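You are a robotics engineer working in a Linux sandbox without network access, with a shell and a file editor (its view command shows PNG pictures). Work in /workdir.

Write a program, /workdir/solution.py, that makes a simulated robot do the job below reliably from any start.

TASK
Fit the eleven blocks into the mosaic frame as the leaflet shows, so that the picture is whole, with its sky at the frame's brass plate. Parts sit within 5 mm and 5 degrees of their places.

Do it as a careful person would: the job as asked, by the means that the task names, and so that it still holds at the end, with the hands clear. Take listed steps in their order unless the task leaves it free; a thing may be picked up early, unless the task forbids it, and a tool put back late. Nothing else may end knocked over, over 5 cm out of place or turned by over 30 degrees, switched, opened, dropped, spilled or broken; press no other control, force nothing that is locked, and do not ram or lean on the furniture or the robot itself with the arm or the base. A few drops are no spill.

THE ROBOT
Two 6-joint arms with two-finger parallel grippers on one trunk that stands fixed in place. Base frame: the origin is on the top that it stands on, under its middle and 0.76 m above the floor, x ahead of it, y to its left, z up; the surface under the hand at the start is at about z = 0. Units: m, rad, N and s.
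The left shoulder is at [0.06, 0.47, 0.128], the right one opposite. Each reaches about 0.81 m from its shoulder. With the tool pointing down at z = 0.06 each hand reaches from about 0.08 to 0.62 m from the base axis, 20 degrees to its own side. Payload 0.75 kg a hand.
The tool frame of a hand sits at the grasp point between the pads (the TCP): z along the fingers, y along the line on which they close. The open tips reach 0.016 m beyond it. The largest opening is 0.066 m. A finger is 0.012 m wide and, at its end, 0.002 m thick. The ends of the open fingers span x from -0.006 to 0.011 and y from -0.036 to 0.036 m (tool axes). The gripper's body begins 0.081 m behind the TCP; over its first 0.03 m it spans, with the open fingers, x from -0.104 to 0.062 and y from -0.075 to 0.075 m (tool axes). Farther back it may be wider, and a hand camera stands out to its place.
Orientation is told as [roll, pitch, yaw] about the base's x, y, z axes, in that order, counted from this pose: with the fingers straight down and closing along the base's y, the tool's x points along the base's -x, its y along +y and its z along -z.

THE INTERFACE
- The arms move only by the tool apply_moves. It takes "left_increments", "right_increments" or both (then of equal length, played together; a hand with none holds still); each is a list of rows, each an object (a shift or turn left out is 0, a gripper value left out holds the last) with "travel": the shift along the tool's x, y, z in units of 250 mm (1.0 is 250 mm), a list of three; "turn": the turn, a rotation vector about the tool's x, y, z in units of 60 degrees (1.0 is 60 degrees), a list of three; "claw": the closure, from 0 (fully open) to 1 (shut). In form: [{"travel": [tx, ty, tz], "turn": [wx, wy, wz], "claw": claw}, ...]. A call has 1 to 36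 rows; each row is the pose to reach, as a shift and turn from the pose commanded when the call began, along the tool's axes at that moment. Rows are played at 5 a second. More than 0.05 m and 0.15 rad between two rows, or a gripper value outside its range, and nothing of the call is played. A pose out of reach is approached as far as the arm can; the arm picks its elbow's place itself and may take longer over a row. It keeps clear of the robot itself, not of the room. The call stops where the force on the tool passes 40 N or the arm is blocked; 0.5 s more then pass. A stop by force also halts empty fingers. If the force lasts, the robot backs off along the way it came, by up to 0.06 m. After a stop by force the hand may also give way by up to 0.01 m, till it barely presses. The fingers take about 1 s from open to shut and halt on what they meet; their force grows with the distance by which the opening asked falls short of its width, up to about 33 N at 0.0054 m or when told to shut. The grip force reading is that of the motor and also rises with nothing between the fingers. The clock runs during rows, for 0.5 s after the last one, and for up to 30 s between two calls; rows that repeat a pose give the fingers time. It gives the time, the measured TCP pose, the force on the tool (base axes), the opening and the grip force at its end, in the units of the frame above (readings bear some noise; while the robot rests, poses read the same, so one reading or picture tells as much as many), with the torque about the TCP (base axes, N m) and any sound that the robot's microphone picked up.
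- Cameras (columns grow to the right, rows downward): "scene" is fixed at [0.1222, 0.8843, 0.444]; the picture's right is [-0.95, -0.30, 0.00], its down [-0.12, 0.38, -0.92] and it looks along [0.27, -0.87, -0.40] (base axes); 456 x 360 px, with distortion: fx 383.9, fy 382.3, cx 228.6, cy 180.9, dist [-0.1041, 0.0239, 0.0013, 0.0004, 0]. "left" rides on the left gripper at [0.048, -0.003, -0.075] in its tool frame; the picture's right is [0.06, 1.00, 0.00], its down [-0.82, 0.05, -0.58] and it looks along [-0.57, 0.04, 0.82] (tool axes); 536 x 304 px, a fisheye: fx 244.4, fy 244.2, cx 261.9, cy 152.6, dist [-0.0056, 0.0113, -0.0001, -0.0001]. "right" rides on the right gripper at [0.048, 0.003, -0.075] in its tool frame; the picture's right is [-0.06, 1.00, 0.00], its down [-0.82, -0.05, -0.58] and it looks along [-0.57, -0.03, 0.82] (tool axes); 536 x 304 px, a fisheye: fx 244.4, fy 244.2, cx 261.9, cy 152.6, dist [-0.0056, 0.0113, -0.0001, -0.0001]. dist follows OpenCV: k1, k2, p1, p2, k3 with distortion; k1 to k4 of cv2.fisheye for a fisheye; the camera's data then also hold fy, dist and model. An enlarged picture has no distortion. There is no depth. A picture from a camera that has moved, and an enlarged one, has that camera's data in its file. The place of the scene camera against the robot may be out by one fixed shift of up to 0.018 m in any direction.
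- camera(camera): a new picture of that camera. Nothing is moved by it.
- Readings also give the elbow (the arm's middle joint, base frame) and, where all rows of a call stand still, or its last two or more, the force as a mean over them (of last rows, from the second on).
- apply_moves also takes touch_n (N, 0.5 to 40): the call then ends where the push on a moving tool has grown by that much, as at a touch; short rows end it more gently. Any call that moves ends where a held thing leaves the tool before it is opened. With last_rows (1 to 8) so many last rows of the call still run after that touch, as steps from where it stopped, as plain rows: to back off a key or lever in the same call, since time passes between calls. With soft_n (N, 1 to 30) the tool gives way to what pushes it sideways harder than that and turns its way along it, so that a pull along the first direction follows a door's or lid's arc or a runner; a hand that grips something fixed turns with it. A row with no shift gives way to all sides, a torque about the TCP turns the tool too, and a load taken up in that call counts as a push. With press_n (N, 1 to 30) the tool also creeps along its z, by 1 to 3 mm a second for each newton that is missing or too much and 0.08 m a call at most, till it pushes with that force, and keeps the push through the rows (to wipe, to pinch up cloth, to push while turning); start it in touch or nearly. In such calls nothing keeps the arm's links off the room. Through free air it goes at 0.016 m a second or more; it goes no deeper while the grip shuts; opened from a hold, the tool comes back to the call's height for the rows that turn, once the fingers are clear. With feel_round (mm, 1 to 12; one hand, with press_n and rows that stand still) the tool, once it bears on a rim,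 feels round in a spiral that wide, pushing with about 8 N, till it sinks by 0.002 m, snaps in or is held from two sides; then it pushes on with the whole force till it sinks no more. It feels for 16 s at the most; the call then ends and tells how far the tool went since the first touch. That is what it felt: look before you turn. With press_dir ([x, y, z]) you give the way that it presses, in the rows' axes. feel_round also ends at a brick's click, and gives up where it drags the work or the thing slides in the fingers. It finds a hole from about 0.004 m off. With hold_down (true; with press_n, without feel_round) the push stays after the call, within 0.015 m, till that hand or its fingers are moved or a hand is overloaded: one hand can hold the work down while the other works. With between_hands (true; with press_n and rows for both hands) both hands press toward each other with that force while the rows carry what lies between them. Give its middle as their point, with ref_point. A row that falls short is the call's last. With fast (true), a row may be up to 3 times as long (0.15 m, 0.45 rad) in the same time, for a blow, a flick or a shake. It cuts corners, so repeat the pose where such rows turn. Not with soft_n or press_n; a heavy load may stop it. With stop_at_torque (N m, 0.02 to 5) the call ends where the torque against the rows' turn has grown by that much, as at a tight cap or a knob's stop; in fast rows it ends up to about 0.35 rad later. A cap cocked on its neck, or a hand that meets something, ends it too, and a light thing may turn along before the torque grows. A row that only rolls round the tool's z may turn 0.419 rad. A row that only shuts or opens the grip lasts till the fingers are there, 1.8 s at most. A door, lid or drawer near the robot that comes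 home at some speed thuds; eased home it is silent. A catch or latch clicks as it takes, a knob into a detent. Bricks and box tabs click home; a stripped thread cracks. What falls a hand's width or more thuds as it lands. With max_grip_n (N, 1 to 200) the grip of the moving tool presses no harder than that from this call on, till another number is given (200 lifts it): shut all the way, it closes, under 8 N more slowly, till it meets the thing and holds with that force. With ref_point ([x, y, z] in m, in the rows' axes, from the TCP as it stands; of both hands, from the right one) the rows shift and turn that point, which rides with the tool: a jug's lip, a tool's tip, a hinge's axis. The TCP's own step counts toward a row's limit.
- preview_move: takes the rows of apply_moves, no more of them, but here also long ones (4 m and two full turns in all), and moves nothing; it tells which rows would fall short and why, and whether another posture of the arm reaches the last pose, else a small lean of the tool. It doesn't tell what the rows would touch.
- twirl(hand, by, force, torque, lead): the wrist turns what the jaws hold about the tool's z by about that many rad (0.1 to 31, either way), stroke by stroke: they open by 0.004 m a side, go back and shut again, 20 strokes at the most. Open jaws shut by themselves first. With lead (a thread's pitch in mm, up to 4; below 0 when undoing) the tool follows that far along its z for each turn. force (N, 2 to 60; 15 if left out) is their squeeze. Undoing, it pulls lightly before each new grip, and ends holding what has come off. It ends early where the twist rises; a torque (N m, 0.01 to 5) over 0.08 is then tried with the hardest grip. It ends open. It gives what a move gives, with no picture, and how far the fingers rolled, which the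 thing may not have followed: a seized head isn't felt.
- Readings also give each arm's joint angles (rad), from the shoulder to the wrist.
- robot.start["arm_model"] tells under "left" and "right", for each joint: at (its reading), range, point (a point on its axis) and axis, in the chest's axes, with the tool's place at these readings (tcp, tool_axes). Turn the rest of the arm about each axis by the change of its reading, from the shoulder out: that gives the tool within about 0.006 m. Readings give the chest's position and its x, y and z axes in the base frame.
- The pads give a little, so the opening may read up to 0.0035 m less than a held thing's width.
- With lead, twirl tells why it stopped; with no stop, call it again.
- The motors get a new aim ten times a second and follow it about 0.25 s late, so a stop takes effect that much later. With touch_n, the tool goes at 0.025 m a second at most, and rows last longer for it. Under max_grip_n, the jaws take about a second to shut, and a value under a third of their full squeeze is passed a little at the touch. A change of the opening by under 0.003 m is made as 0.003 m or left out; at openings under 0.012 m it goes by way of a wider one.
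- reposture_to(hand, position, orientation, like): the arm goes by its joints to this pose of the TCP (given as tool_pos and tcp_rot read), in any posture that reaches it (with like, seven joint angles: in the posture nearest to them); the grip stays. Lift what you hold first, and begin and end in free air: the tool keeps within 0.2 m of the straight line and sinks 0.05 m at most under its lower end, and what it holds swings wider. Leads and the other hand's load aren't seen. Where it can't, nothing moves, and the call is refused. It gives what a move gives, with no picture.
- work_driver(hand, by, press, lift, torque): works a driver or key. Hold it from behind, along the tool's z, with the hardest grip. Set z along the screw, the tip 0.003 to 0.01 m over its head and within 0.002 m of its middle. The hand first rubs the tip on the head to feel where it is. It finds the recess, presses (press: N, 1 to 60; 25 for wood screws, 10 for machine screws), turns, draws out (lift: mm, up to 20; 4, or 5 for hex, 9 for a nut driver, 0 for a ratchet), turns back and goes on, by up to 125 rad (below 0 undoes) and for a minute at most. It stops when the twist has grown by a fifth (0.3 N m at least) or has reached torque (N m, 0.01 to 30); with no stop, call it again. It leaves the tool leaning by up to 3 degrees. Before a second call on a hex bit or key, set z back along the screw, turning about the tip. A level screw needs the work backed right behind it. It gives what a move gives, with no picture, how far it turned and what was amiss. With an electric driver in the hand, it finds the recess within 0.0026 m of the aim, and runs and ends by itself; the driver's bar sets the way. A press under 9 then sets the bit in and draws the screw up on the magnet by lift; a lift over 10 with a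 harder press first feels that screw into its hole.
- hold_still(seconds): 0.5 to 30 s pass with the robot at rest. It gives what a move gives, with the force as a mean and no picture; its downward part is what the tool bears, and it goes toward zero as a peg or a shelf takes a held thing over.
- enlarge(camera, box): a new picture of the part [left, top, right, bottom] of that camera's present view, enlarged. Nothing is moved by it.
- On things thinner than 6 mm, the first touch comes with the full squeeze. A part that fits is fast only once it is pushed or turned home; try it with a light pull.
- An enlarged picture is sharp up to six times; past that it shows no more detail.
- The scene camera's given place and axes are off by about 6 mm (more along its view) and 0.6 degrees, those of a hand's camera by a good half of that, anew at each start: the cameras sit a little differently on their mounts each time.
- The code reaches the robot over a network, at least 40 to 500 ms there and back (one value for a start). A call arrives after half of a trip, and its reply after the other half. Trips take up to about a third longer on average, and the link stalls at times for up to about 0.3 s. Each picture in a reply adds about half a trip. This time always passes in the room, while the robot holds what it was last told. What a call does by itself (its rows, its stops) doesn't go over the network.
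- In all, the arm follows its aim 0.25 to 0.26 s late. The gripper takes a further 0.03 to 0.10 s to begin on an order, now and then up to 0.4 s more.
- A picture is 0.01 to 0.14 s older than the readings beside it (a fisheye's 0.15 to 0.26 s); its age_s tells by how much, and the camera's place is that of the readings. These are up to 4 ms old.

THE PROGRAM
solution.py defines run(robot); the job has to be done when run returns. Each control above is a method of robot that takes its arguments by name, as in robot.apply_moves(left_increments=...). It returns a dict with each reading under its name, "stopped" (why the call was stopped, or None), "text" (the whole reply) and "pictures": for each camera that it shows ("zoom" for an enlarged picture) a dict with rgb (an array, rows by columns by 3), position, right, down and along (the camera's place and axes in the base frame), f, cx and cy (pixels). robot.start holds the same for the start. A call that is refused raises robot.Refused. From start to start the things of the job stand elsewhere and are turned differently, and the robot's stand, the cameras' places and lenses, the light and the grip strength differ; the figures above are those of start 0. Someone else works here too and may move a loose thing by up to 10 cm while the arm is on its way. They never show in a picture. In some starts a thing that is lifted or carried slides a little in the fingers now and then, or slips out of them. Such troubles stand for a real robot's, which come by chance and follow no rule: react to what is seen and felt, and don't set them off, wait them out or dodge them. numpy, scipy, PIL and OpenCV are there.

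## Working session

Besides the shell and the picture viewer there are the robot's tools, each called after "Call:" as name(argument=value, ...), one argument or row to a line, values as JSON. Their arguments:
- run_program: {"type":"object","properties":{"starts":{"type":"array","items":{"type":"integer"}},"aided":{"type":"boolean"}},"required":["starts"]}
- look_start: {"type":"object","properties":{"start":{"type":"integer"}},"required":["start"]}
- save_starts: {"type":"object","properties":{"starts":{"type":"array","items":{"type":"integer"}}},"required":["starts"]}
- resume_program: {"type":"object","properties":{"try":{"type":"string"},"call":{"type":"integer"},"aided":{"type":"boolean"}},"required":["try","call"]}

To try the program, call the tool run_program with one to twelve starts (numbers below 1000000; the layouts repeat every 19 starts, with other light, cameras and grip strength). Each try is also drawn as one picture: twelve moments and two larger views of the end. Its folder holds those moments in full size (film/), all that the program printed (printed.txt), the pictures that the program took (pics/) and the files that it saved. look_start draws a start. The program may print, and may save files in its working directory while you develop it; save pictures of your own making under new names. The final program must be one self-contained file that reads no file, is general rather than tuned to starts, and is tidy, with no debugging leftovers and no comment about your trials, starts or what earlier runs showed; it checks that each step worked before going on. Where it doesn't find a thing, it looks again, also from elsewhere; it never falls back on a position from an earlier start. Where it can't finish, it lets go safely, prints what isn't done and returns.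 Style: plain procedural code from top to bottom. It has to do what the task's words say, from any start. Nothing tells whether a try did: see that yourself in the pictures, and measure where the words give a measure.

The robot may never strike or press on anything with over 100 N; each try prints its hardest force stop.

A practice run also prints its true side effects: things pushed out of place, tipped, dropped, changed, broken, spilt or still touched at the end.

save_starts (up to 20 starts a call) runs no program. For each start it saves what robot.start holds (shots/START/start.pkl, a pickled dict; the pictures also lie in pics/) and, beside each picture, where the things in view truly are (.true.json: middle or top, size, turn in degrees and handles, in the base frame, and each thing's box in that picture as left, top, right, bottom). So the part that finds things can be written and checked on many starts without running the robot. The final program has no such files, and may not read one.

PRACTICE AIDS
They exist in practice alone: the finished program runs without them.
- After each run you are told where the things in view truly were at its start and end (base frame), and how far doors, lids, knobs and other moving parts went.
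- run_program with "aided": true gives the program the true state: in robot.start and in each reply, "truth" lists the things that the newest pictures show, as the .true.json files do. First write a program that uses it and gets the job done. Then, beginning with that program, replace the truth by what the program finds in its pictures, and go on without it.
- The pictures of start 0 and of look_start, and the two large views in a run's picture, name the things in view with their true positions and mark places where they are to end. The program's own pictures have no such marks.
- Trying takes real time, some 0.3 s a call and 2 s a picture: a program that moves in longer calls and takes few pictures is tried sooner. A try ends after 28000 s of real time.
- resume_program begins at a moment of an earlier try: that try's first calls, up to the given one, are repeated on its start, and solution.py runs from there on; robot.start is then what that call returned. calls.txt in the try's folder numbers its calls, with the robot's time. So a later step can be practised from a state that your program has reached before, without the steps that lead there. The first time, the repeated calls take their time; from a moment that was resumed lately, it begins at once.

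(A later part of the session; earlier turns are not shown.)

```bash
cd /workdir; mkdir -p v; python3 -c "
import pickle,json,numpy as np,cv2
ims=[]
for s in range(19):
    t=json.load(open(f'shots/{s}/pics/000_scene.true.json'))
    seen={}
    for c in ['scene','left','right']:
        for th in json.load(open(f'shots/{s}/pics/000_{c}.true.json'))['things']:
            seen[th['name']]=th
    d=pickle.load(open(f'shots/{s}/start.pkl','rb'))
    print('---',s,d['left_tool_pos'],d['right_tool_pos'],d['pictures']['scene']['position'], d['arm_model']['left']['point'][1],d['arm_model']['right']['point'][1])
    for n in sorted(seen):
        th=seen[n]; print('   ',n,th['centre'],th.get('size'),th.get('yaw'),th.get('tilt'),th.get('foot_top_z'))
"

```

```text
--- 0 [0.3675, 0.1977, 0.222] [0.3225, -0.1427, 0.2217] [0.1222 0.8843 0.444 ] [0.06, 0.47, 0.0] [0.06, -0.47, 0.0]
    boot mosaic block [0.408, 0.273, 0.019] [0.055, 0.083, 0.02] 90.0 0 [0.009, 0.029]
    corner mosaic block [0.209, -0.289, 0.015] [0.055, 0.055, 0.02] -18.0 11 [0.0, 0.03]
    drying box door [0.501, -0.226, 0.127] None None None None
    hook mosaic block [0.311, -0.197, 0.019] [0.055, 0.083, 0.02] -89.0 0 [0.009, 0.029]
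    long mosaic block [0.303, 0.411, 0.018] [0.111, 0.027, 0.02] 78.0 8 [0.0, 0.035]
    middling mosaic block [0.408, -0.27, 0.019] [0.027, 0.083, 0.02] 92.0 0 [0.009, 0.029]
    mosaic frame [0.35, 0.0, 0.021] [0.225, 0.197, 0.024] -90.0 0 [0.009, 0.034]
    mosaic leaflet [0.555, 0.18, 0.143] [0.42, 0.145, 0.287] -90.0 0 [0.0, 0.287]
    mosaic work board [0.35, 0.0, 0.008] [0.8, 0.24, 0.016] -90.0 0 [0.0, 0.016]
    notched mosaic block [0.292, 0.273, 0.019] [0.055, 0.083, 0.02] -88.0 0 [0.009, 0.029]
    paint cup [0.42, 0.45, 0.03] [0.064, 0.062, 0.06] -90.0 0 [0.0, 0.06]
    short mosaic block [0.407, -0.367, 0.019] [0.027, 0.055, 0.02] -175.0 0 [0.009, 0.029]
    square mosaic block [0.257, -0.454, 0.01] [0.055, 0.055, 0.02] -144.0 0 [0.0, 0.02]
    tee mosaic block [0.408, 0.185, 0.019] [0.055, 0.083, 0.02] 89.0 0 [0.009, 0.029]
    thick mosaic block [0.408, -0.185, 0.019] [0.055, 0.083, 0.02] 91.0 0 [0.009, 0.029]
    zigzag mosaic block [0.292, 0.185, 0.019] [0.055, 0.083, 0.02] -92.0 0 [0.009, 0.029]
--- 1 [0.3701, 0.1924, 0.2217] [0.3675, -0.197, 0.2224] [0.078  0.8747 0.3164] [0.06, 0.47, 0.0] [0.06, -0.47, 0.0]
    boot mosaic block [0.408, 0.273, 0.019] [0.055, 0.083, 0.02] 90.0 0 [0.009, 0.029]
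    corner mosaic block [0.267, -0.269, 0.019] [0.055, 0.055, 0.02] -126.0 0 [0.009, 0.029]
    drying box door [0.501, -0.226, 0.127] None None None None
    drying box knob [0.494, -0.404, 0.08] None None None None
    hook mosaic block [0.292, -0.185, 0.019] [0.055, 0.083, 0.02] -89.0 0 [0.009, 0.029]
    long mosaic block [0.269, 0.395, 0.019] [0.111, 0.027, 0.02] 45.0 0 [0.009, 0.029]
    middling mosaic block [0.479, -0.317, 0.015] [0.027, 0.083, 0.02] 0.0 33 [-0.001, 0.031]
    mosaic frame [0.35, 0.0, 0.021] [0.225, 0.197, 0.024] -90.0 0 [0.009, 0.034]
    mosaic leaflet [0.555, 0.18, 0.143] [0.42, 0.145, 0.287] -90.0 0 [0.0, 0.287]
    mosaic work board [0.35, 0.0, 0.008] [0.8, 0.24, 0.016] -90.0 0 [0.0, 0.016]
    notched mosaic block [0.275, 0.28, 0.019] [0.055, 0.083, 0.02] -67.0 0 [0.009, 0.029]
    short mosaic block [0.365, -0.362, 0.019] [0.027, 0.055, 0.02] -102.0 0 [0.009, 0.029]
    square mosaic block [0.279, -0.428, 0.015] [0.055, 0.055, 0.02] 165.0 9 [0.0, 0.03]
    tee mosaic block [0.419, 0.17, 0.019] [0.055, 0.083, 0.02] 95.0 0 [0.009, 0.029]
    thick mosaic block [0.431, -0.208, 0.019] [0.055, 0.083, 0.02] 72.0 0 [0.009, 0.029]
    zigzag mosaic block [0.275, 0.176, 0.019] [0.055, 0.083, 0.02] -65.0 0 [0.009, 0.029]
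--- 2 [0.3425, 0.0832, 0.2469] [0.3012, -0.1841, 0.2462] [-0.279   0.5678  0.4158] [0.06, 0.47, 0.0] [0.06, -0.47, 0.0]
    boot mosaic block [0.408, 0.223, 0.019] [0.055, 0.083, 0.02] 90.0 0 [0.009, 0.029]
    corner mosaic block [0.21, -0.325, 0.016] [0.055, 0.055, 0.02] -163.0 10 [0.0, 0.032]
    drying box door [0.501, -0.276, 0.127] None None None None
    drying box knob [0.494, -0.454, 0.08] None None None None
    hook mosaic block [0.295, -0.208, 0.019] [0.055, 0.083, 0.02] 93.0 0 [0.009, 0.029]
    long mosaic block [0.315, 0.3, 0.019] [0.111, 0.027, 0.02] 1.0 0 [0.009, 0.029]
    middling mosaic block [0.398, -0.349, 0.019] [0.027, 0.083, 0.02] 65.0 0 [0.009, 0.029]
    mosaic frame [0.35, -0.05, 0.021] [0.225, 0.197, 0.024] -90.0 0 [0.009, 0.034]
    mosaic leaflet [0.555, 0.13, 0.143] [0.42, 0.145, 0.287] -90.0 0 [0.0, 0.287]
    mosaic work board [0.35, -0.05, 0.008] [0.8, 0.24, 0.016] -90.0 0 [0.0, 0.016]
    notched mosaic block [0.292, 0.223, 0.019] [0.055, 0.083, 0.02] -88.0 0 [0.009, 0.029]
    short mosaic block [0.409, -0.42, 0.019] [0.027, 0.055, 0.02] 73.0 0 [0.009, 0.029]
    square mosaic block [0.289, -0.426, 0.019] [0.055, 0.055, 0.02] -66.0 0 [0.009, 0.029]
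    tee mosaic block [0.408, 0.135, 0.019] [0.055, 0.083, 0.02] 89.0 0 [0.009, 0.029]
    thick mosaic block [0.408, -0.235, 0.019] [0.055, 0.083, 0.02] 91.0 0 [0.009, 0.029]
    zigzag mosaic block [0.292, 0.135, 0.019] [0.055, 0.083, 0.02] -92.0 0 [0.009, 0.029]
--- 3 [0.3026, 0.1827, 0.2772] [0.3326, -0.1174, 0.2216] [-0.941   2.3861  0.8897] [0.06, 0.47, 0.0] [0.06, -0.47, 0.0]
    boot mosaic block [0.408, 0.273, 0.019] [0.055, 0.083, 0.02] 90.0 0 [0.009, 0.029]
    corner mosaic block [0.213, -0.285, 0.015] [0.055, 0.055, 0.02] 176.0 12 [-0.001, 0.031]
    drying box door [0.501, -0.226, 0.127] None None None None
    hook mosaic block [0.272, -0.192, 0.019] [0.055, 0.083, 0.02] 31.0 0 [0.009, 0.029]
    long mosaic block [0.299, 0.402, 0.019] [0.111, 0.027, 0.02] -30.0 14 [0.0, 0.038]
    middling mosaic block [0.408, -0.27, 0.019] [0.027, 0.083, 0.02] 92.0 0 [0.009, 0.029]
    mosaic frame [0.35, 0.0, 0.021] [0.225, 0.197, 0.024] -90.0 0 [0.009, 0.034]
    mosaic leaflet [0.555, 0.18, 0.143] [0.42, 0.145, 0.287] -90.0 0 [0.0, 0.287]
    mosaic work board [0.35, 0.0, 0.008] [0.8, 0.24, 0.016] -90.0 0 [0.0, 0.016]
    notched mosaic block [0.292, 0.273, 0.019] [0.055, 0.083, 0.02] -88.0 0 [0.009, 0.029]
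    paint cup [0.42, 0.45, 0.03] [0.064, 0.062, 0.06] -90.0 0 [0.0, 0.06]
    short mosaic block [0.401, -0.366, 0.019] [0.027, 0.055, 0.02] 142.0 0 [0.009, 0.029]
    square mosaic block [0.248, -0.389, 0.019] [0.055, 0.055, 0.02] -141.0 0 [0.009, 0.029]
    tee mosaic block [0.439, 0.179, 0.019] [0.055, 0.083, 0.02] -1.0 0 [0.009, 0.029]
    thick mosaic block [0.466, -0.178, 0.019] [0.055, 0.083, 0.02] -178.0 0 [0.009, 0.029]
    zigzag mosaic block [0.292, 0.185, 0.019] [0.055, 0.083, 0.02] -92.0 0 [0.009, 0.029]
--- 4 [0.323, 0.1408, 0.2218] [0.3256, -0.1341, 0.2467] [-0.2305  1.0955  0.5101] [0.06, 0.47, 0.0] [0.06, -0.47, 0.0]
    boot mosaic block [0.408, 0.273, 0.019] [0.055, 0.083, 0.02] 90.0 0 [0.009, 0.029]
    corner mosaic block [0.158, -0.337, 0.01] [0.055, 0.055, 0.02] -121.0 0 [0.0, 0.02]
    drying box door [0.501, -0.226, 0.127] None None None None
    hook mosaic block [0.25, -0.201, 0.019] [0.055, 0.083, 0.02] 118.0 0 [0.009, 0.029]
    long mosaic block [0.269, 0.375, 0.019] [0.111, 0.027, 0.02] -178.0 0 [0.009, 0.029]
    middling mosaic block [0.374, -0.265, 0.019] [0.027, 0.083, 0.02] -72.0 0 [0.009, 0.029]
    mosaic frame [0.35, 0.0, 0.021] [0.225, 0.197, 0.024] -90.0 0 [0.009, 0.034]
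    mosaic leaflet [0.555, 0.18, 0.143] [0.42, 0.145, 0.287] -90.0 0 [0.0, 0.287]
    mosaic work board [0.35, 0.0, 0.008] [0.8, 0.24, 0.016] -90.0 0 [0.0, 0.016]
    notched mosaic block [0.292, 0.273, 0.019] [0.055, 0.083, 0.02] -88.0 0 [0.009, 0.029]
    paint cup [0.42, 0.45, 0.03] [0.064, 0.062, 0.06] -90.0 0 [0.0, 0.06]
    short mosaic block [0.41, -0.353, 0.019] [0.027, 0.055, 0.02] 30.0 0 [0.009, 0.029]
    square mosaic block [0.29, -0.355, 0.019] [0.055, 0.055, 0.02] -178.0 0 [0.009, 0.029]
    tee mosaic block [0.408, 0.185, 0.019] [0.055, 0.083, 0.02] 89.0 0 [0.009, 0.029]
    thick mosaic block [0.408, -0.185, 0.019] [0.055, 0.083, 0.02] 91.0 0 [0.009, 0.029]
    zigzag mosaic block [0.273, 0.187, 0.019] [0.055, 0.083, 0.02] -100.0 0 [0.009, 0.029]
--- 5 [0.3272, 0.1316, 0.2216] [0.3232, -0.1415, 0.2704] [-0.9703  2.39    0.8488] [0.06, 0.47, 0.0] [0.06, -0.47, 0.0]
    boot mosaic block [0.408, 0.273, 0.019] [0.055, 0.083, 0.02] 90.0 0 [0.009, 0.029]
    corner mosaic block [0.127, -0.247, 0.01] [0.055, 0.055, 0.02] 148.0 0 [0.0, 0.02]
    drying box door [0.501, -0.226, 0.127] None None None None
    drying box knob [0.494, -0.404, 0.08] None None None None
    hook mosaic block [0.292, -0.185, 0.019] [0.055, 0.083, 0.02] -89.0 0 [0.009, 0.029]
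    long mosaic block [0.294, 0.381, 0.019] [0.111, 0.027, 0.02] -59.0 0 [0.009, 0.029]
    middling mosaic block [0.408, -0.27, 0.019] [0.027, 0.083, 0.02] 92.0 0 [0.009, 0.029]
    mosaic frame [0.35, 0.0, 0.021] [0.225, 0.197, 0.024] -90.0 0 [0.009, 0.034]
    mosaic leaflet [0.555, 0.18, 0.143] [0.42, 0.145, 0.287] -90.0 0 [0.0, 0.287]
    mosaic work board [0.35, 0.0, 0.008] [0.8, 0.24, 0.016] -90.0 0 [0.0, 0.016]
    notched mosaic block [0.292, 0.273, 0.019] [0.055, 0.083, 0.02] -88.0 0 [0.009, 0.029]
    short mosaic block [0.426, -0.41, 0.017] [0.027, 0.055, 0.02] 15.0 14 [0.0, 0.034]
    square mosaic block [0.218, -0.477, 0.01] [0.055, 0.055, 0.02] -150.0 0 [0.0, 0.02]
    tee mosaic block [0.408, 0.185, 0.019] [0.055, 0.083, 0.02] 89.0 0 [0.009, 0.029]
    thick mosaic block [0.408, -0.185, 0.019] [0.055, 0.083, 0.02] 91.0 0 [0.009, 0.029]
    zigzag mosaic block [0.292, 0.185, 0.019] [0.055, 0.083, 0.02] -92.0 0 [0.009, 0.029]
--- 6 [0.3488, 0.048, 0.2208] [0.304, -0.288, 0.318] [-0.9604  1.0468  0.6297] [0.06, 0.47, 0.0] [0.06, -0.47, 0.0]
    boot mosaic block [0.408, 0.173, 0.019] [0.055, 0.083, 0.02] 90.0 0 [0.009, 0.029]
    corner mosaic block [0.229, -0.379, 0.019] [0.055, 0.055, 0.02] -8.0 19 [0.0, 0.039]
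    drying box door [0.501, -0.326, 0.127] None None None None
    hook mosaic block [0.281, -0.281, 0.019] [0.055, 0.083, 0.02] 101.0 0 [0.009, 0.029]
    long mosaic block [0.267, 0.319, 0.016] [0.111, 0.027, 0.02] 135.0 8 [0.0, 0.033]
    middling mosaic block [0.401, -0.405, 0.019] [0.027, 0.083, 0.02] 7.0 0 [0.009, 0.029]
    mosaic frame [0.35, -0.1, 0.021] [0.225, 0.197, 0.024] -90.0 0 [0.009, 0.034]
    mosaic leaflet [0.555, 0.08, 0.143] [0.42, 0.145, 0.287] -90.0 0 [0.0, 0.287]
    mosaic work board [0.35, -0.1, 0.008] [0.8, 0.24, 0.016] -90.0 0 [0.0, 0.016]
    notched mosaic block [0.292, 0.173, 0.019] [0.055, 0.083, 0.02] -88.0 0 [0.009, 0.029]
    paint cup [0.42, 0.35, 0.03] [0.064, 0.062, 0.06] -90.0 0 [0.0, 0.06]
    short mosaic block [0.396, -0.512, 0.014] [0.027, 0.055, 0.02] 91.0 26 [0.0, 0.029]
    square mosaic block [0.219, -0.487, 0.017] [0.055, 0.055, 0.02] -172.0 14 [0.0, 0.034]
    tee mosaic block [0.408, 0.085, 0.019] [0.055, 0.083, 0.02] 89.0 0 [0.009, 0.029]
    thick mosaic block [0.408, -0.285, 0.019] [0.055, 0.083, 0.02] 91.0 0 [0.009, 0.029]
    zigzag mosaic block [0.292, 0.085, 0.019] [0.055, 0.083, 0.02] -92.0 0 [0.009, 0.029]
--- 7 [0.3149, 0.1591, 0.2224] [0.3254, -0.135, 0.272] [-0.3609  1.5101  0.7106] [0.06, 0.47, 0.0] [0.06, -0.47, 0.0]
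    boot mosaic block [0.417, 0.353, 0.019] [0.055, 0.083, 0.02] 72.0 0 [0.009, 0.029]
    corner mosaic block [0.247, -0.271, 0.019] [0.055, 0.055, 0.02] -157.0 0 [0.009, 0.029]
    drying box door [0.501, -0.226, 0.127] None None None None
    drying box knob [0.494, -0.404, 0.08] None None None None
    hook mosaic block [0.292, -0.185, 0.019] [0.055, 0.083, 0.02] -89.0 0 [0.009, 0.029]
    long mosaic block [0.324, 0.418, 0.017] [0.111, 0.027, 0.02] 83.0 7 [0.0, 0.034]
    middling mosaic block [0.467, -0.276, 0.019] [0.027, 0.083, 0.02] 178.0 0 [0.009, 0.029]
    mosaic frame [0.35, 0.0, 0.021] [0.225, 0.197, 0.024] -90.0 0 [0.009, 0.034]
    mosaic leaflet [0.555, 0.18, 0.143] [0.42, 0.145, 0.287] -90.0 0 [0.0, 0.287]
    mosaic work board [0.35, 0.0, 0.008] [0.8, 0.24, 0.016] -90.0 0 [0.0, 0.016]
    notched mosaic block [0.292, 0.273, 0.019] [0.055, 0.083, 0.02] -88.0 0 [0.009, 0.029]
    short mosaic block [0.398, -0.416, 0.015] [0.027, 0.055, 0.02] 60.0 14 [0.0, 0.031]
    square mosaic block [0.266, -0.366, 0.019] [0.055, 0.055, 0.02] -178.0 0 [0.009, 0.029]
    tee mosaic block [0.425, 0.177, 0.019] [0.055, 0.083, 0.02] -170.0 0 [0.009, 0.029]
    thick mosaic block [0.408, -0.185, 0.019] [0.055, 0.083, 0.02] 91.0 0 [0.009, 0.029]
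    zigzag mosaic block [0.292, 0.185, 0.019] [0.055, 0.083, 0.02] -92.0 0 [0.009, 0.029]
--- 8 [0.3276, 0.1305, 0.2501] [0.3102, -0.1687, 0.2528] [-0.1467  0.0534  1.0526] [0.06, 0.47, 0.0] [0.06, -0.47, 0.0]
    boot mosaic block [0.363, 0.271, 0.019] [0.055, 0.083, 0.02] 124.0 0 [0.009, 0.029]
    corner mosaic block [0.197, -0.318, 0.019] [0.055, 0.055, 0.02] 139.0 0 [0.009, 0.029]
    drying box door [0.451, -0.276, 0.127] None None None None
    hook mosaic block [0.242, -0.235, 0.019] [0.055, 0.083, 0.02] -89.0 0 [0.009, 0.029]
    long mosaic block [0.269, 0.375, 0.016] [0.111, 0.027, 0.02] 84.0 7 [0.0, 0.033]
    middling mosaic block [0.358, -0.32, 0.019] [0.027, 0.083, 0.02] 92.0 0 [0.009, 0.029]
    mosaic frame [0.3, -0.05, 0.021] [0.225, 0.197, 0.024] -90.0 0 [0.009, 0.034]
    mosaic leaflet [0.505, 0.13, 0.143] [0.42, 0.145, 0.287] -90.0 0 [0.0, 0.287]
    mosaic work board [0.3, -0.05, 0.008] [0.8, 0.24, 0.016] -90.0 0 [0.0, 0.016]
    notched mosaic block [0.223, 0.234, 0.019] [0.055, 0.083, 0.02] 16.0 0 [0.009, 0.029]
    press screw [0.67, 0.119, 0.203] None None None None
    short mosaic block [0.387, -0.437, 0.019] [0.027, 0.055, 0.02] 156.0 0 [0.009, 0.029]
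    square mosaic block [0.239, -0.463, 0.017] [0.055, 0.055, 0.02] 147.0 11 [0.0, 0.034]
    tee mosaic block [0.358, 0.135, 0.019] [0.055, 0.083, 0.02] 89.0 0 [0.009, 0.029]
    thick mosaic block [0.358, -0.235, 0.019] [0.055, 0.083, 0.02] 91.0 0 [0.009, 0.029]
    zigzag mosaic block [0.242, 0.135, 0.019] [0.055, 0.083, 0.02] -92.0 0 [0.009, 0.029]
--- 9 [0.3236, 0.14, 0.222] [0.322, -0.1436, 0.2218] [-0.0849  0.822   0.4944] [0.06, 0.47, 0.0] [0.06, -0.47, 0.0]
    boot mosaic block [0.392, 0.323, 0.019] [0.055, 0.083, 0.02] -23.0 0 [0.009, 0.029]
    corner mosaic block [0.188, -0.233, 0.01] [0.055, 0.055, 0.02] -112.0 0 [0.0, 0.02]
    drying box door [0.501, -0.226, 0.127] None None None None
    drying box knob [0.494, -0.404, 0.08] None None None None
    hook mosaic block [0.303, -0.202, 0.019] [0.055, 0.083, 0.02] 128.0 0 [0.009, 0.029]
    long mosaic block [0.266, 0.423, 0.016] [0.111, 0.027, 0.02] -78.0 7 [0.0, 0.033]
    middling mosaic block [0.408, -0.27, 0.019] [0.027, 0.083, 0.02] 92.0 0 [0.009, 0.029]
    mosaic frame [0.35, 0.0, 0.021] [0.225, 0.197, 0.024] -90.0 0 [0.009, 0.034]
    mosaic leaflet [0.555, 0.18, 0.143] [0.42, 0.145, 0.287] -90.0 0 [0.0, 0.287]
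    mosaic work board [0.35, 0.0, 0.008] [0.8, 0.24, 0.016] -90.0 0 [0.0, 0.016]
    notched mosaic block [0.292, 0.273, 0.019] [0.055, 0.083, 0.02] -88.0 0 [0.009, 0.029]
    short mosaic block [0.375, -0.363, 0.019] [0.027, 0.055, 0.02] 48.0 0 [0.009, 0.029]
    square mosaic block [0.288, -0.379, 0.019] [0.055, 0.055, 0.02] 142.0 0 [0.009, 0.029]
    tee mosaic block [0.408, 0.185, 0.019] [0.055, 0.083, 0.02] 89.0 0 [0.009, 0.029]
    thick mosaic block [0.432, -0.171, 0.019] [0.055, 0.083, 0.02] 85.0 0 [0.009, 0.029]
    zigzag mosaic block [0.267, 0.182, 0.019] [0.055, 0.083, 0.02] -10.0 0 [0.009, 0.029]
--- 10 [0.343, 0.0786, 0.2208] [0.3934, -0.259, 0.2224] [-0.0905  1.0175  0.5045] [0.06, 0.47, 0.0] [0.06, -0.47, 0.0]
    boot mosaic block [0.408, 0.173, 0.019] [0.055, 0.083, 0.02] 90.0 0 [0.009, 0.029]
    corner mosaic block [0.238, -0.376, 0.019] [0.055, 0.055, 0.02] 167.0 0 [0.009, 0.029]
    drying box door [0.501, -0.326, 0.127] None None None None
    drying box knob [0.494, -0.504, 0.08] None None None None
    hook mosaic block [0.32, -0.329, 0.019] [0.055, 0.083, 0.02] -1.0 0 [0.009, 0.029]
    long mosaic block [0.292, 0.258, 0.019] [0.111, 0.027, 0.02] -15.0 0 [0.009, 0.029]
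    middling mosaic block [0.451, -0.354, 0.019] [0.027, 0.083, 0.02] -81.0 0 [0.009, 0.029]
    mosaic frame [0.35, -0.1, 0.021] [0.225, 0.197, 0.024] -90.0 0 [0.009, 0.034]
    mosaic leaflet [0.555, 0.08, 0.143] [0.42, 0.145, 0.287] -90.0 0 [0.0, 0.287]
    mosaic work board [0.35, -0.1, 0.008] [0.8, 0.24, 0.016] -90.0 0 [0.0, 0.016]
    notched mosaic block [0.292, 0.173, 0.019] [0.055, 0.083, 0.02] -88.0 0 [0.009, 0.029]
    short mosaic block [0.438, -0.42, 0.019] [0.027, 0.055, 0.02] -152.0 0 [0.009, 0.029]
    square mosaic block [0.253, -0.46, 0.019] [0.055, 0.055, 0.02] -60.0 0 [0.009, 0.029]
    tee mosaic block [0.408, 0.085, 0.019] [0.055, 0.083, 0.02] 89.0 0 [0.009, 0.029]
    thick mosaic block [0.408, -0.285, 0.019] [0.055, 0.083, 0.02] 91.0 0 [0.009, 0.029]
    zigzag mosaic block [0.296, 0.098, 0.019] [0.055, 0.083, 0.02] -89.0 0 [0.009, 0.029]
--- 11 [0.3494, 0.047, 0.2205] [0.3681, -0.1956, 0.2222] [-0.3967  0.4601  0.529 ] [0.06, 0.47, 0.0] [0.06, -0.47, 0.0]
    boot mosaic block [0.358, 0.223, 0.019] [0.055, 0.083, 0.02] 90.0 0 [0.009, 0.029]
    corner mosaic block [0.24, -0.32, 0.019] [0.055, 0.055, 0.02] -2.0 0 [0.009, 0.029]
    drying box door [0.451, -0.276, 0.127] None None None None
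    drying box knob [0.444, -0.454, 0.08] None None None None
    hook mosaic block [0.19, -0.233, 0.019] [0.055, 0.083, 0.02] -178.0 0 [0.009, 0.029]
    long mosaic block [0.32, 0.302, 0.019] [0.111, 0.027, 0.02] 180.0 0 [0.009, 0.029]
    middling mosaic block [0.358, -0.32, 0.019] [0.027, 0.083, 0.02] 92.0 0 [0.009, 0.029]
    mosaic frame [0.3, -0.05, 0.021] [0.225, 0.197, 0.024] -90.0 0 [0.009, 0.034]
    mosaic leaflet [0.505, 0.13, 0.143] [0.42, 0.145, 0.287] -90.0 0 [0.0, 0.287]
    mosaic work board [0.3, -0.05, 0.008] [0.8, 0.24, 0.016] -90.0 0 [0.0, 0.016]
    notched mosaic block [0.242, 0.223, 0.019] [0.055, 0.083, 0.02] -88.0 0 [0.009, 0.029]
    short mosaic block [0.345, -0.404, 0.019] [0.027, 0.055, 0.02] 97.0 0 [0.009, 0.029]
    square mosaic block [0.233, -0.481, 0.015] [0.055, 0.055, 0.02] -42.0 8 [0.0, 0.03]
    tee mosaic block [0.358, 0.135, 0.019] [0.055, 0.083, 0.02] 89.0 0 [0.009, 0.029]
    thick mosaic block [0.358, -0.235, 0.019] [0.055, 0.083, 0.02] 91.0 0 [0.009, 0.029]
    zigzag mosaic block [0.242, 0.135, 0.019] [0.055, 0.083, 0.02] -92.0 0 [0.009, 0.029]
--- 12 [0.3484, 0.051, 0.2201] [0.2728, -0.2241, 0.32] [-0.1467  1.0747  0.3786] [0.06, 0.47, 0.0] [0.06, -0.47, 0.0]
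    boot mosaic block [0.408, 0.173, 0.019] [0.055, 0.083, 0.02] 90.0 0 [0.009, 0.029]
    corner mosaic block [0.29, -0.37, 0.019] [0.055, 0.055, 0.02] -2.0 0 [0.009, 0.029]
    drying box door [0.501, -0.326, 0.127] None None None None
    hook mosaic block [0.283, -0.278, 0.019] [0.055, 0.083, 0.02] 159.0 0 [0.009, 0.029]
    long mosaic block [0.269, 0.293, 0.019] [0.111, 0.027, 0.02] -52.0 0 [0.009, 0.029]
    middling mosaic block [0.436, -0.358, 0.019] [0.027, 0.083, 0.02] -61.0 0 [0.009, 0.029]
    mosaic frame [0.35, -0.1, 0.021] [0.225, 0.197, 0.024] -90.0 0 [0.009, 0.034]
    mosaic leaflet [0.555, 0.08, 0.143] [0.42, 0.145, 0.287] -90.0 0 [0.0, 0.287]
    mosaic work board [0.35, -0.1, 0.008] [0.8, 0.24, 0.016] -90.0 0 [0.0, 0.016]
    notched mosaic block [0.292, 0.173, 0.019] [0.055, 0.083, 0.02] -88.0 0 [0.009, 0.029]
    paint cup [0.42, 0.35, 0.03] [0.064, 0.062, 0.06] -90.0 0 [0.0, 0.06]
    short mosaic block [0.39, -0.515, 0.014] [0.027, 0.055, 0.02] 92.0 22 [0.0, 0.028]
    square mosaic block [0.264, -0.528, 0.015] [0.055, 0.055, 0.02] -141.0 8 [0.0, 0.031]
    tee mosaic block [0.425, 0.06, 0.019] [0.055, 0.083, 0.02] -90.0 0 [0.009, 0.029]
    thick mosaic block [0.408, -0.285, 0.019] [0.055, 0.083, 0.02] 91.0 0 [0.009, 0.029]
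    zigzag mosaic block [0.292, 0.085, 0.019] [0.055, 0.083, 0.02] -92.0 0 [0.009, 0.029]
--- 13 [0.3646, 0.203, 0.2223] [0.277, -0.0817, 0.2605] [-0.5675  1.9116  0.6721] [0.06, 0.47, 0.0] [0.06, -0.47, 0.0]
    boot mosaic block [0.408, 0.273, 0.019] [0.055, 0.083, 0.02] 90.0 0 [0.009, 0.029]
    corner mosaic block [0.135, -0.291, 0.01] [0.055, 0.055, 0.02] 151.0 0 [0.0, 0.02]
    drying box door [0.501, -0.226, 0.127] None None None None
    hook mosaic block [0.311, -0.205, 0.019] [0.055, 0.083, 0.02] -158.0 0 [0.009, 0.029]
    long mosaic block [0.327, 0.364, 0.019] [0.111, 0.027, 0.02] -151.0 0 [0.009, 0.029]
    middling mosaic block [0.438, -0.276, 0.019] [0.027, 0.083, 0.02] 4.0 0 [0.009, 0.029]
    mosaic frame [0.35, 0.0, 0.021] [0.225, 0.197, 0.024] -90.0 0 [0.009, 0.034]
    mosaic leaflet [0.555, 0.18, 0.143] [0.42, 0.145, 0.287] -90.0 0 [0.0, 0.287]
    mosaic work board [0.35, 0.0, 0.008] [0.8, 0.24, 0.016] -90.0 0 [0.0, 0.016]
    notched mosaic block [0.292, 0.273, 0.019] [0.055, 0.083, 0.02] -88.0 0 [0.009, 0.029]
    paint cup [0.42, 0.45, 0.03] [0.064, 0.062, 0.06] -90.0 0 [0.0, 0.06]
    short mosaic block [0.397, -0.41, 0.017] [0.027, 0.055, 0.02] 5.0 15 [0.0, 0.034]
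    square mosaic block [0.28, -0.377, 0.019] [0.055, 0.055, 0.02] -123.0 0 [0.009, 0.029]
    tee mosaic block [0.396, 0.185, 0.019] [0.055, 0.083, 0.02] -82.0 0 [0.009, 0.029]
    thick mosaic block [0.408, -0.185, 0.019] [0.055, 0.083, 0.02] 91.0 0 [0.009, 0.029]
    zigzag mosaic block [0.292, 0.185, 0.019] [0.055, 0.083, 0.02] -92.0 0 [0.009, 0.029]
--- 14 [0.3407, 0.0906, 0.2208] [0.366, -0.2002, 0.2223] [-0.4615  1.3928  0.6523] [0.06, 0.47, 0.0] [0.06, -0.47, 0.0]
    boot mosaic block [0.408, 0.223, 0.019] [0.055, 0.083, 0.02] 90.0 0 [0.009, 0.029]
    corner mosaic block [0.273, -0.33, 0.019] [0.055, 0.055, 0.02] 33.0 0 [0.009, 0.029]
    drying box door [0.501, -0.276, 0.127] None None None None
    hook mosaic block [0.292, -0.235, 0.019] [0.055, 0.083, 0.02] -89.0 0 [0.009, 0.029]
    long mosaic block [0.314, 0.345, 0.019] [0.111, 0.027, 0.02] 166.0 0 [0.009, 0.029]
    middling mosaic block [0.472, -0.379, 0.019] [0.027, 0.083, 0.02] -161.0 5 [0.007, 0.031]
    mosaic frame [0.35, -0.05, 0.021] [0.225, 0.197, 0.024] -90.0 0 [0.009, 0.034]
    mosaic leaflet [0.555, 0.13, 0.143] [0.42, 0.145, 0.287] -90.0 0 [0.0, 0.287]
    mosaic work board [0.35, -0.05, 0.008] [0.8, 0.24, 0.016] -90.0 0 [0.0, 0.016]
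    notched mosaic block [0.305, 0.25, 0.019] [0.055, 0.083, 0.02] -171.0 0 [0.009, 0.029]
    paint cup [0.42, 0.4, 0.03] [0.064, 0.062, 0.06] -90.0 0 [0.0, 0.06]
    short mosaic block [0.319, -0.427, 0.019] [0.027, 0.055, 0.02] 46.0 0 [0.009, 0.029]
    square mosaic block [0.22, -0.425, 0.017] [0.055, 0.055, 0.02] 45.0 11 [0.0, 0.035]
    tee mosaic block [0.395, 0.129, 0.019] [0.055, 0.083, 0.02] 61.0 0 [0.009, 0.029]
    thick mosaic block [0.436, -0.238, 0.019] [0.055, 0.083, 0.02] 103.0 0 [0.009, 0.029]
    zigzag mosaic block [0.283, 0.136, 0.019] [0.055, 0.083, 0.02] -2.0 0 [0.009, 0.029]
--- 15 [0.3497, 0.0444, 0.2201] [0.3588, -0.2592, 0.2222] [-0.8476  2.3664  0.7399] [0.06, 0.47, 0.0] [0.06, -0.47, 0.0]
    boot mosaic block [0.408, 0.173, 0.019] [0.055, 0.083, 0.02] 90.0 0 [0.009, 0.029]
    corner mosaic block [0.246, -0.396, 0.019] [0.055, 0.055, 0.02] -112.0 0 [0.009, 0.029]
    drying box door [0.501, -0.326, 0.127] None None None None
    drying box knob [0.494, -0.504, 0.08] None None None None
    hook mosaic block [0.292, -0.285, 0.019] [0.055, 0.083, 0.02] -89.0 0 [0.009, 0.029]
    long mosaic block [0.296, 0.272, 0.019] [0.111, 0.027, 0.02] 81.0 0 [0.009, 0.029]
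    middling mosaic block [0.408, -0.37, 0.019] [0.027, 0.083, 0.02] 92.0 0 [0.009, 0.029]
    mosaic frame [0.35, -0.1, 0.021] [0.225, 0.197, 0.024] -90.0 0 [0.009, 0.034]
    mosaic leaflet [0.555, 0.08, 0.143] [0.42, 0.145, 0.287] -90.0 0 [0.0, 0.287]
    mosaic work board [0.35, -0.1, 0.008] [0.8, 0.24, 0.016] -90.0 0 [0.0, 0.016]
    notched mosaic block [0.292, 0.173, 0.019] [0.055, 0.083, 0.02] -88.0 0 [0.009, 0.029]
    short mosaic block [0.467, -0.431, 0.019] [0.027, 0.055, 0.02] -88.0 0 [0.009, 0.029]
    square mosaic block [0.242, -0.541, 0.01] [0.055, 0.055, 0.02] 180.0 0 [0.0, 0.02]
    tee mosaic block [0.408, 0.085, 0.019] [0.055, 0.083, 0.02] 89.0 0 [0.009, 0.029]
    thick mosaic block [0.408, -0.285, 0.019] [0.055, 0.083, 0.02] 91.0 0 [0.009, 0.029]
    zigzag mosaic block [0.271, 0.07, 0.019] [0.055, 0.083, 0.02] 118.0 0 [0.009, 0.029]
--- 16 [0.3145, 0.1608, 0.2443] [0.3332, -0.1162, 0.2211] [-0.4955  1.8552  0.9685] [0.06, 0.47, 0.0] [0.06, -0.47, 0.0]
    boot mosaic block [0.427, 0.319, 0.019] [0.055, 0.083, 0.02] 178.0 0 [0.009, 0.029]
    corner mosaic block [0.17, -0.332, 0.01] [0.055, 0.055, 0.02] -56.0 0 [0.0, 0.02]
    drying box door [0.501, -0.226, 0.127] None None None None
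    drying box knob [0.494, -0.404, 0.08] None None None None
    hook mosaic block [0.278, -0.207, 0.019] [0.055, 0.083, 0.02] -64.0 0 [0.009, 0.029]
    long mosaic block [0.266, 0.383, 0.019] [0.111, 0.027, 0.02] 40.0 0 [0.009, 0.029]
    middling mosaic block [0.408, -0.27, 0.019] [0.027, 0.083, 0.02] 92.0 0 [0.009, 0.029]
    mosaic frame [0.35, 0.0, 0.021] [0.225, 0.197, 0.024] -90.0 0 [0.009, 0.034]
    mosaic leaflet [0.555, 0.18, 0.143] [0.42, 0.145, 0.287] -90.0 0 [0.0, 0.287]
    mosaic work board [0.35, 0.0, 0.008] [0.8, 0.24, 0.016] -90.0 0 [0.0, 0.016]
    notched mosaic block [0.292, 0.273, 0.019] [0.055, 0.083, 0.02] -88.0 0 [0.009, 0.029]
    short mosaic block [0.353, -0.387, 0.019] [0.027, 0.055, 0.02] 100.0 0 [0.009, 0.029]
    square mosaic block [0.25, -0.468, 0.01] [0.055, 0.055, 0.02] -71.0 0 [0.0, 0.02]
    tee mosaic block [0.408, 0.185, 0.019] [0.055, 0.083, 0.02] 89.0 0 [0.009, 0.029]
    thick mosaic block [0.408, -0.185, 0.019] [0.055, 0.083, 0.02] 91.0 0 [0.009, 0.029]
    zigzag mosaic block [0.302, 0.166, 0.019] [0.055, 0.083, 0.02] -84.0 0 [0.009, 0.029]
--- 17 [0.3507, 0.0355, 0.2203] [0.3238, -0.2638, 0.2768] [0.1278 0.7615 0.3916] [0.06, 0.47, 0.0] [0.06, -0.47, 0.0]
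    boot mosaic block [0.408, 0.173, 0.019] [0.055, 0.083, 0.02] 90.0 0 [0.009, 0.029]
    corner mosaic block [0.215, -0.382, 0.017] [0.055, 0.055, 0.02] -140.0 10 [0.0, 0.033]
    drying box door [0.501, -0.326, 0.127] None None None None
    drying box knob [0.494, -0.504, 0.08] None None None None
    hook mosaic block [0.292, -0.285, 0.019] [0.055, 0.083, 0.02] -89.0 0 [0.009, 0.029]
    long mosaic block [0.281, 0.276, 0.019] [0.111, 0.027, 0.02] 84.0 0 [0.009, 0.029]
    middling mosaic block [0.372, -0.373, 0.019] [0.027, 0.083, 0.02] 179.0 0 [0.009, 0.029]
    mosaic frame [0.35, -0.1, 0.021] [0.225, 0.197, 0.024] -90.0 0 [0.009, 0.034]
    mosaic leaflet [0.555, 0.08, 0.143] [0.42, 0.145, 0.287] -90.0 0 [0.0, 0.287]
    mosaic work board [0.35, -0.1, 0.008] [0.8, 0.24, 0.016] -90.0 0 [0.0, 0.016]
    notched mosaic block [0.28, 0.163, 0.019] [0.055, 0.083, 0.02] 101.0 0 [0.009, 0.029]
    short mosaic block [0.431, -0.397, 0.019] [0.027, 0.055, 0.02] -55.0 0 [0.009, 0.029]
    square mosaic block [0.264, -0.494, 0.019] [0.055, 0.055, 0.02] 157.0 0 [0.009, 0.029]
    tee mosaic block [0.408, 0.085, 0.019] [0.055, 0.083, 0.02] 89.0 0 [0.009, 0.029]
    thick mosaic block [0.408, -0.285, 0.019] [0.055, 0.083, 0.02] 91.0 0 [0.009, 0.029]
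    zigzag mosaic block [0.292, 0.085, 0.019] [0.055, 0.083, 0.02] -92.0 0 [0.009, 0.029]
--- 18 [0.2878, 0.0155, 0.2207] [0.2841, -0.2106, 0.3107] [-0.4228  1.8507  0.5261] [0.06, 0.47, 0.0] [0.06, -0.47, 0.0]
    boot mosaic block [0.408, 0.173, 0.019] [0.055, 0.083, 0.02] 90.0 0 [0.009, 0.029]
    corner mosaic block [0.213, -0.447, 0.015] [0.055, 0.055, 0.02] -83.0 12 [0.0, 0.031]
    drying box door [0.501, -0.326, 0.127] None None None None
    hook mosaic block [0.292, -0.285, 0.019] [0.055, 0.083, 0.02] -89.0 0 [0.009, 0.029]
    long mosaic block [0.343, 0.256, 0.019] [0.111, 0.027, 0.02] -174.0 0 [0.009, 0.029]
    middling mosaic block [0.408, -0.37, 0.019] [0.027, 0.083, 0.02] 92.0 0 [0.009, 0.029]
    mosaic frame [0.35, -0.1, 0.021] [0.225, 0.197, 0.024] -90.0 0 [0.009, 0.034]
    mosaic leaflet [0.555, 0.08, 0.143] [0.42, 0.145, 0.287] -90.0 0 [0.0, 0.287]
    mosaic work board [0.35, -0.1, 0.008] [0.8, 0.24, 0.016] -90.0 0 [0.0, 0.016]
    notched mosaic block [0.292, 0.173, 0.019] [0.055, 0.083, 0.02] -88.0 0 [0.009, 0.029]
    paint cup [0.42, 0.35, 0.03] [0.064, 0.062, 0.06] -90.0 0 [0.0, 0.06]
    short mosaic block [0.42, -0.487, 0.019] [0.027, 0.055, 0.02] -115.0 0 [0.009, 0.029]
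    square mosaic block [0.274, -0.57, 0.01] [0.055, 0.055, 0.02] 35.0 0 [0.0, 0.02]
    tee mosaic block [0.408, 0.085, 0.019] [0.055, 0.083, 0.02] 89.0 0 [0.009, 0.029]
    thick mosaic block [0.408, -0.285, 0.019] [0.055, 0.083, 0.02] 91.0 0 [0.009, 0.029]
    zigzag mosaic block [0.292, 0.085, 0.019] [0.055, 0.083, 0.02] -92.0 0 [0.009, 0.029]
```

```bash
cd /workdir; mkdir -p v; python3 -c "
import pickle,json,numpy as np,cv2
ims=[cv2.imread(f'shots/{s}/pics/000_scene.png') for s in range(19)]
print([i.shape for i in ims])
ims=[cv2.resize(i,(456,360)) for i in ims]
ims.append(ims[0]*0)
for k in range(2):
    sub=ims[k*12:(k+1)*12]
    cv2.imwrite(f'v/scenes{k}.png',np.vstack([np.hstack(sub[r*4:r*4+4]) for r in range(len(sub)//4)]))
"

```

```text
[(360, 456, 3), (360, 456, 3), (360, 456, 3), (360, 456, 3), (360, 456, 3), (360, 456, 3), (360, 456, 3), (360, 456, 3), (360, 456, 3), (360, 456, 3), (360, 456, 3), (360, 456, 3), (360, 456, 3), (360, 456, 3), (360, 456, 3), (360, 456, 3), (360, 456, 3), (360, 456, 3), (360, 456, 3)]
```

View /workdir/v/scenes0.png

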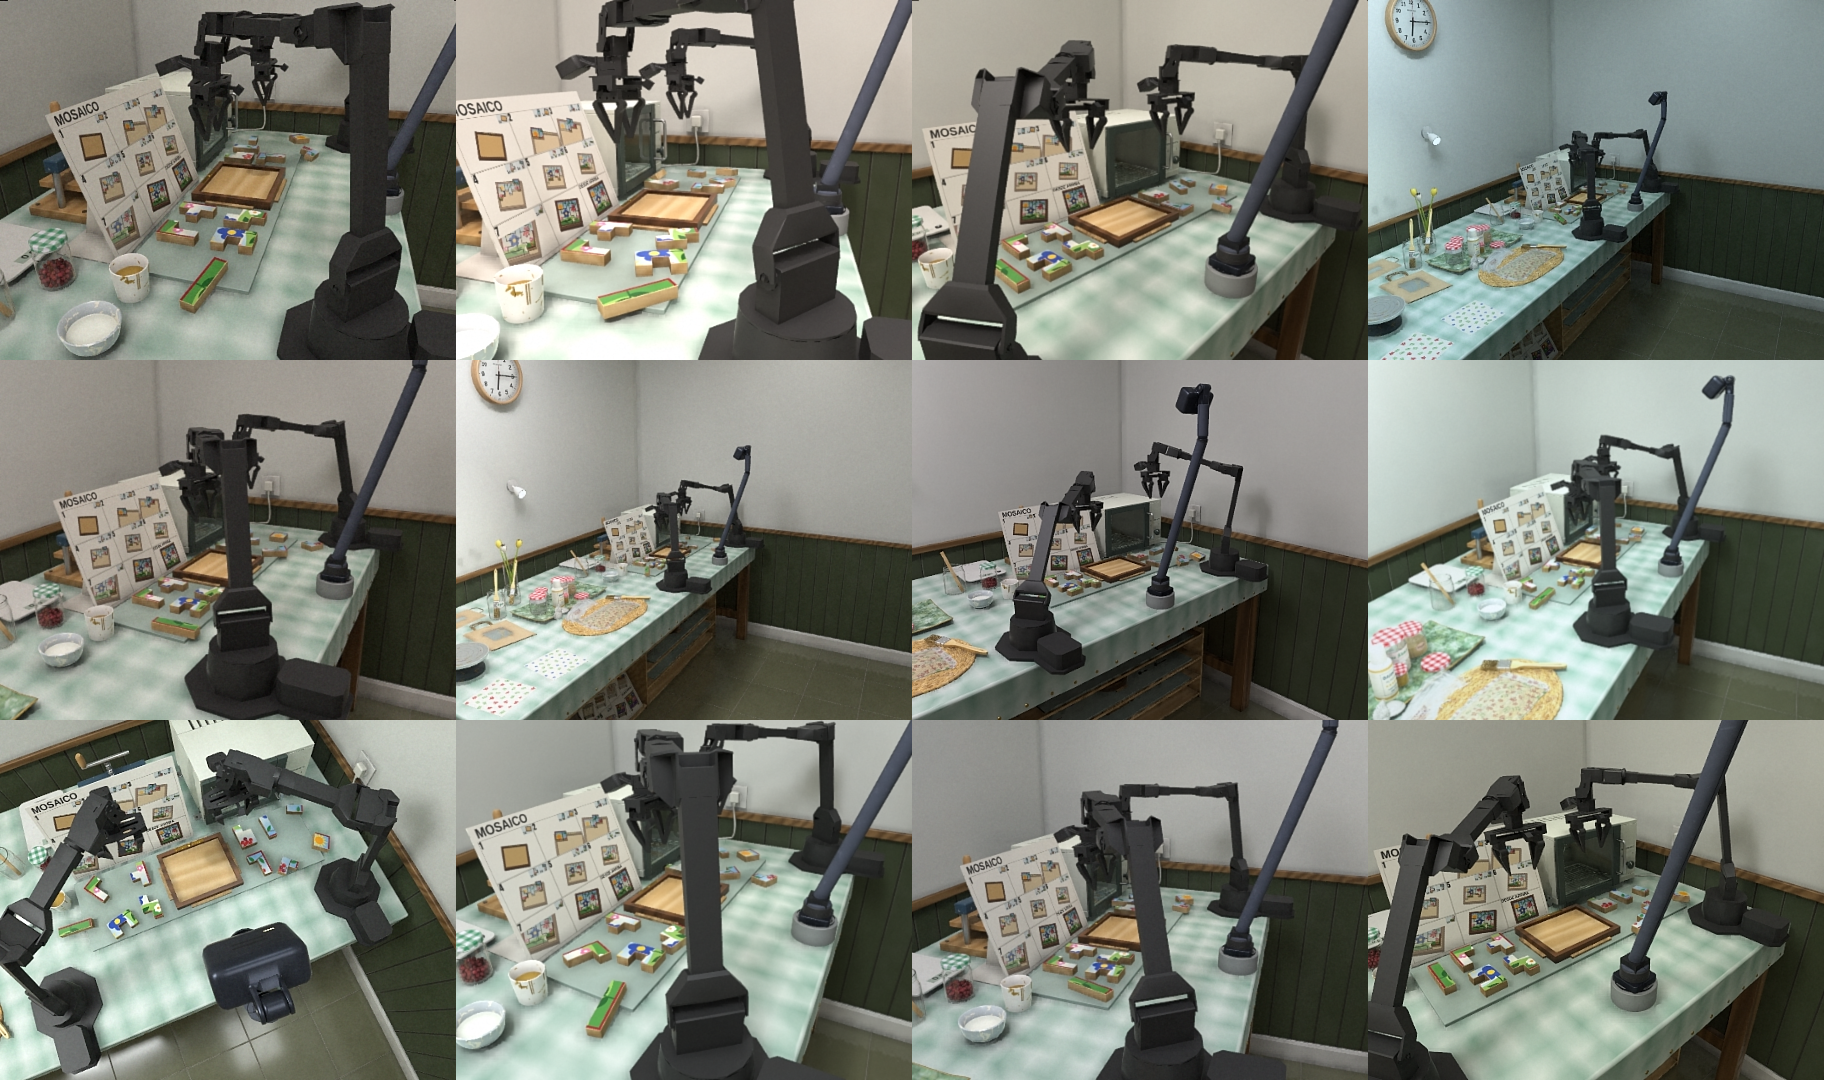

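```bash
cd /workdir; python3 -c "
import pickle,json,numpy as np,cv2
rows=[]
for s in range(10):
    rows.append(np.hstack([cv2.imread(f'shots/{s}/pics/000_{c}.png') for c in ['right','left']]))
cv2.imwrite('v/hands0.png',np.hstack([np.vstack(rows[:5]),np.vstack(rows[5:])]))
"

```

```text
(no output)
```

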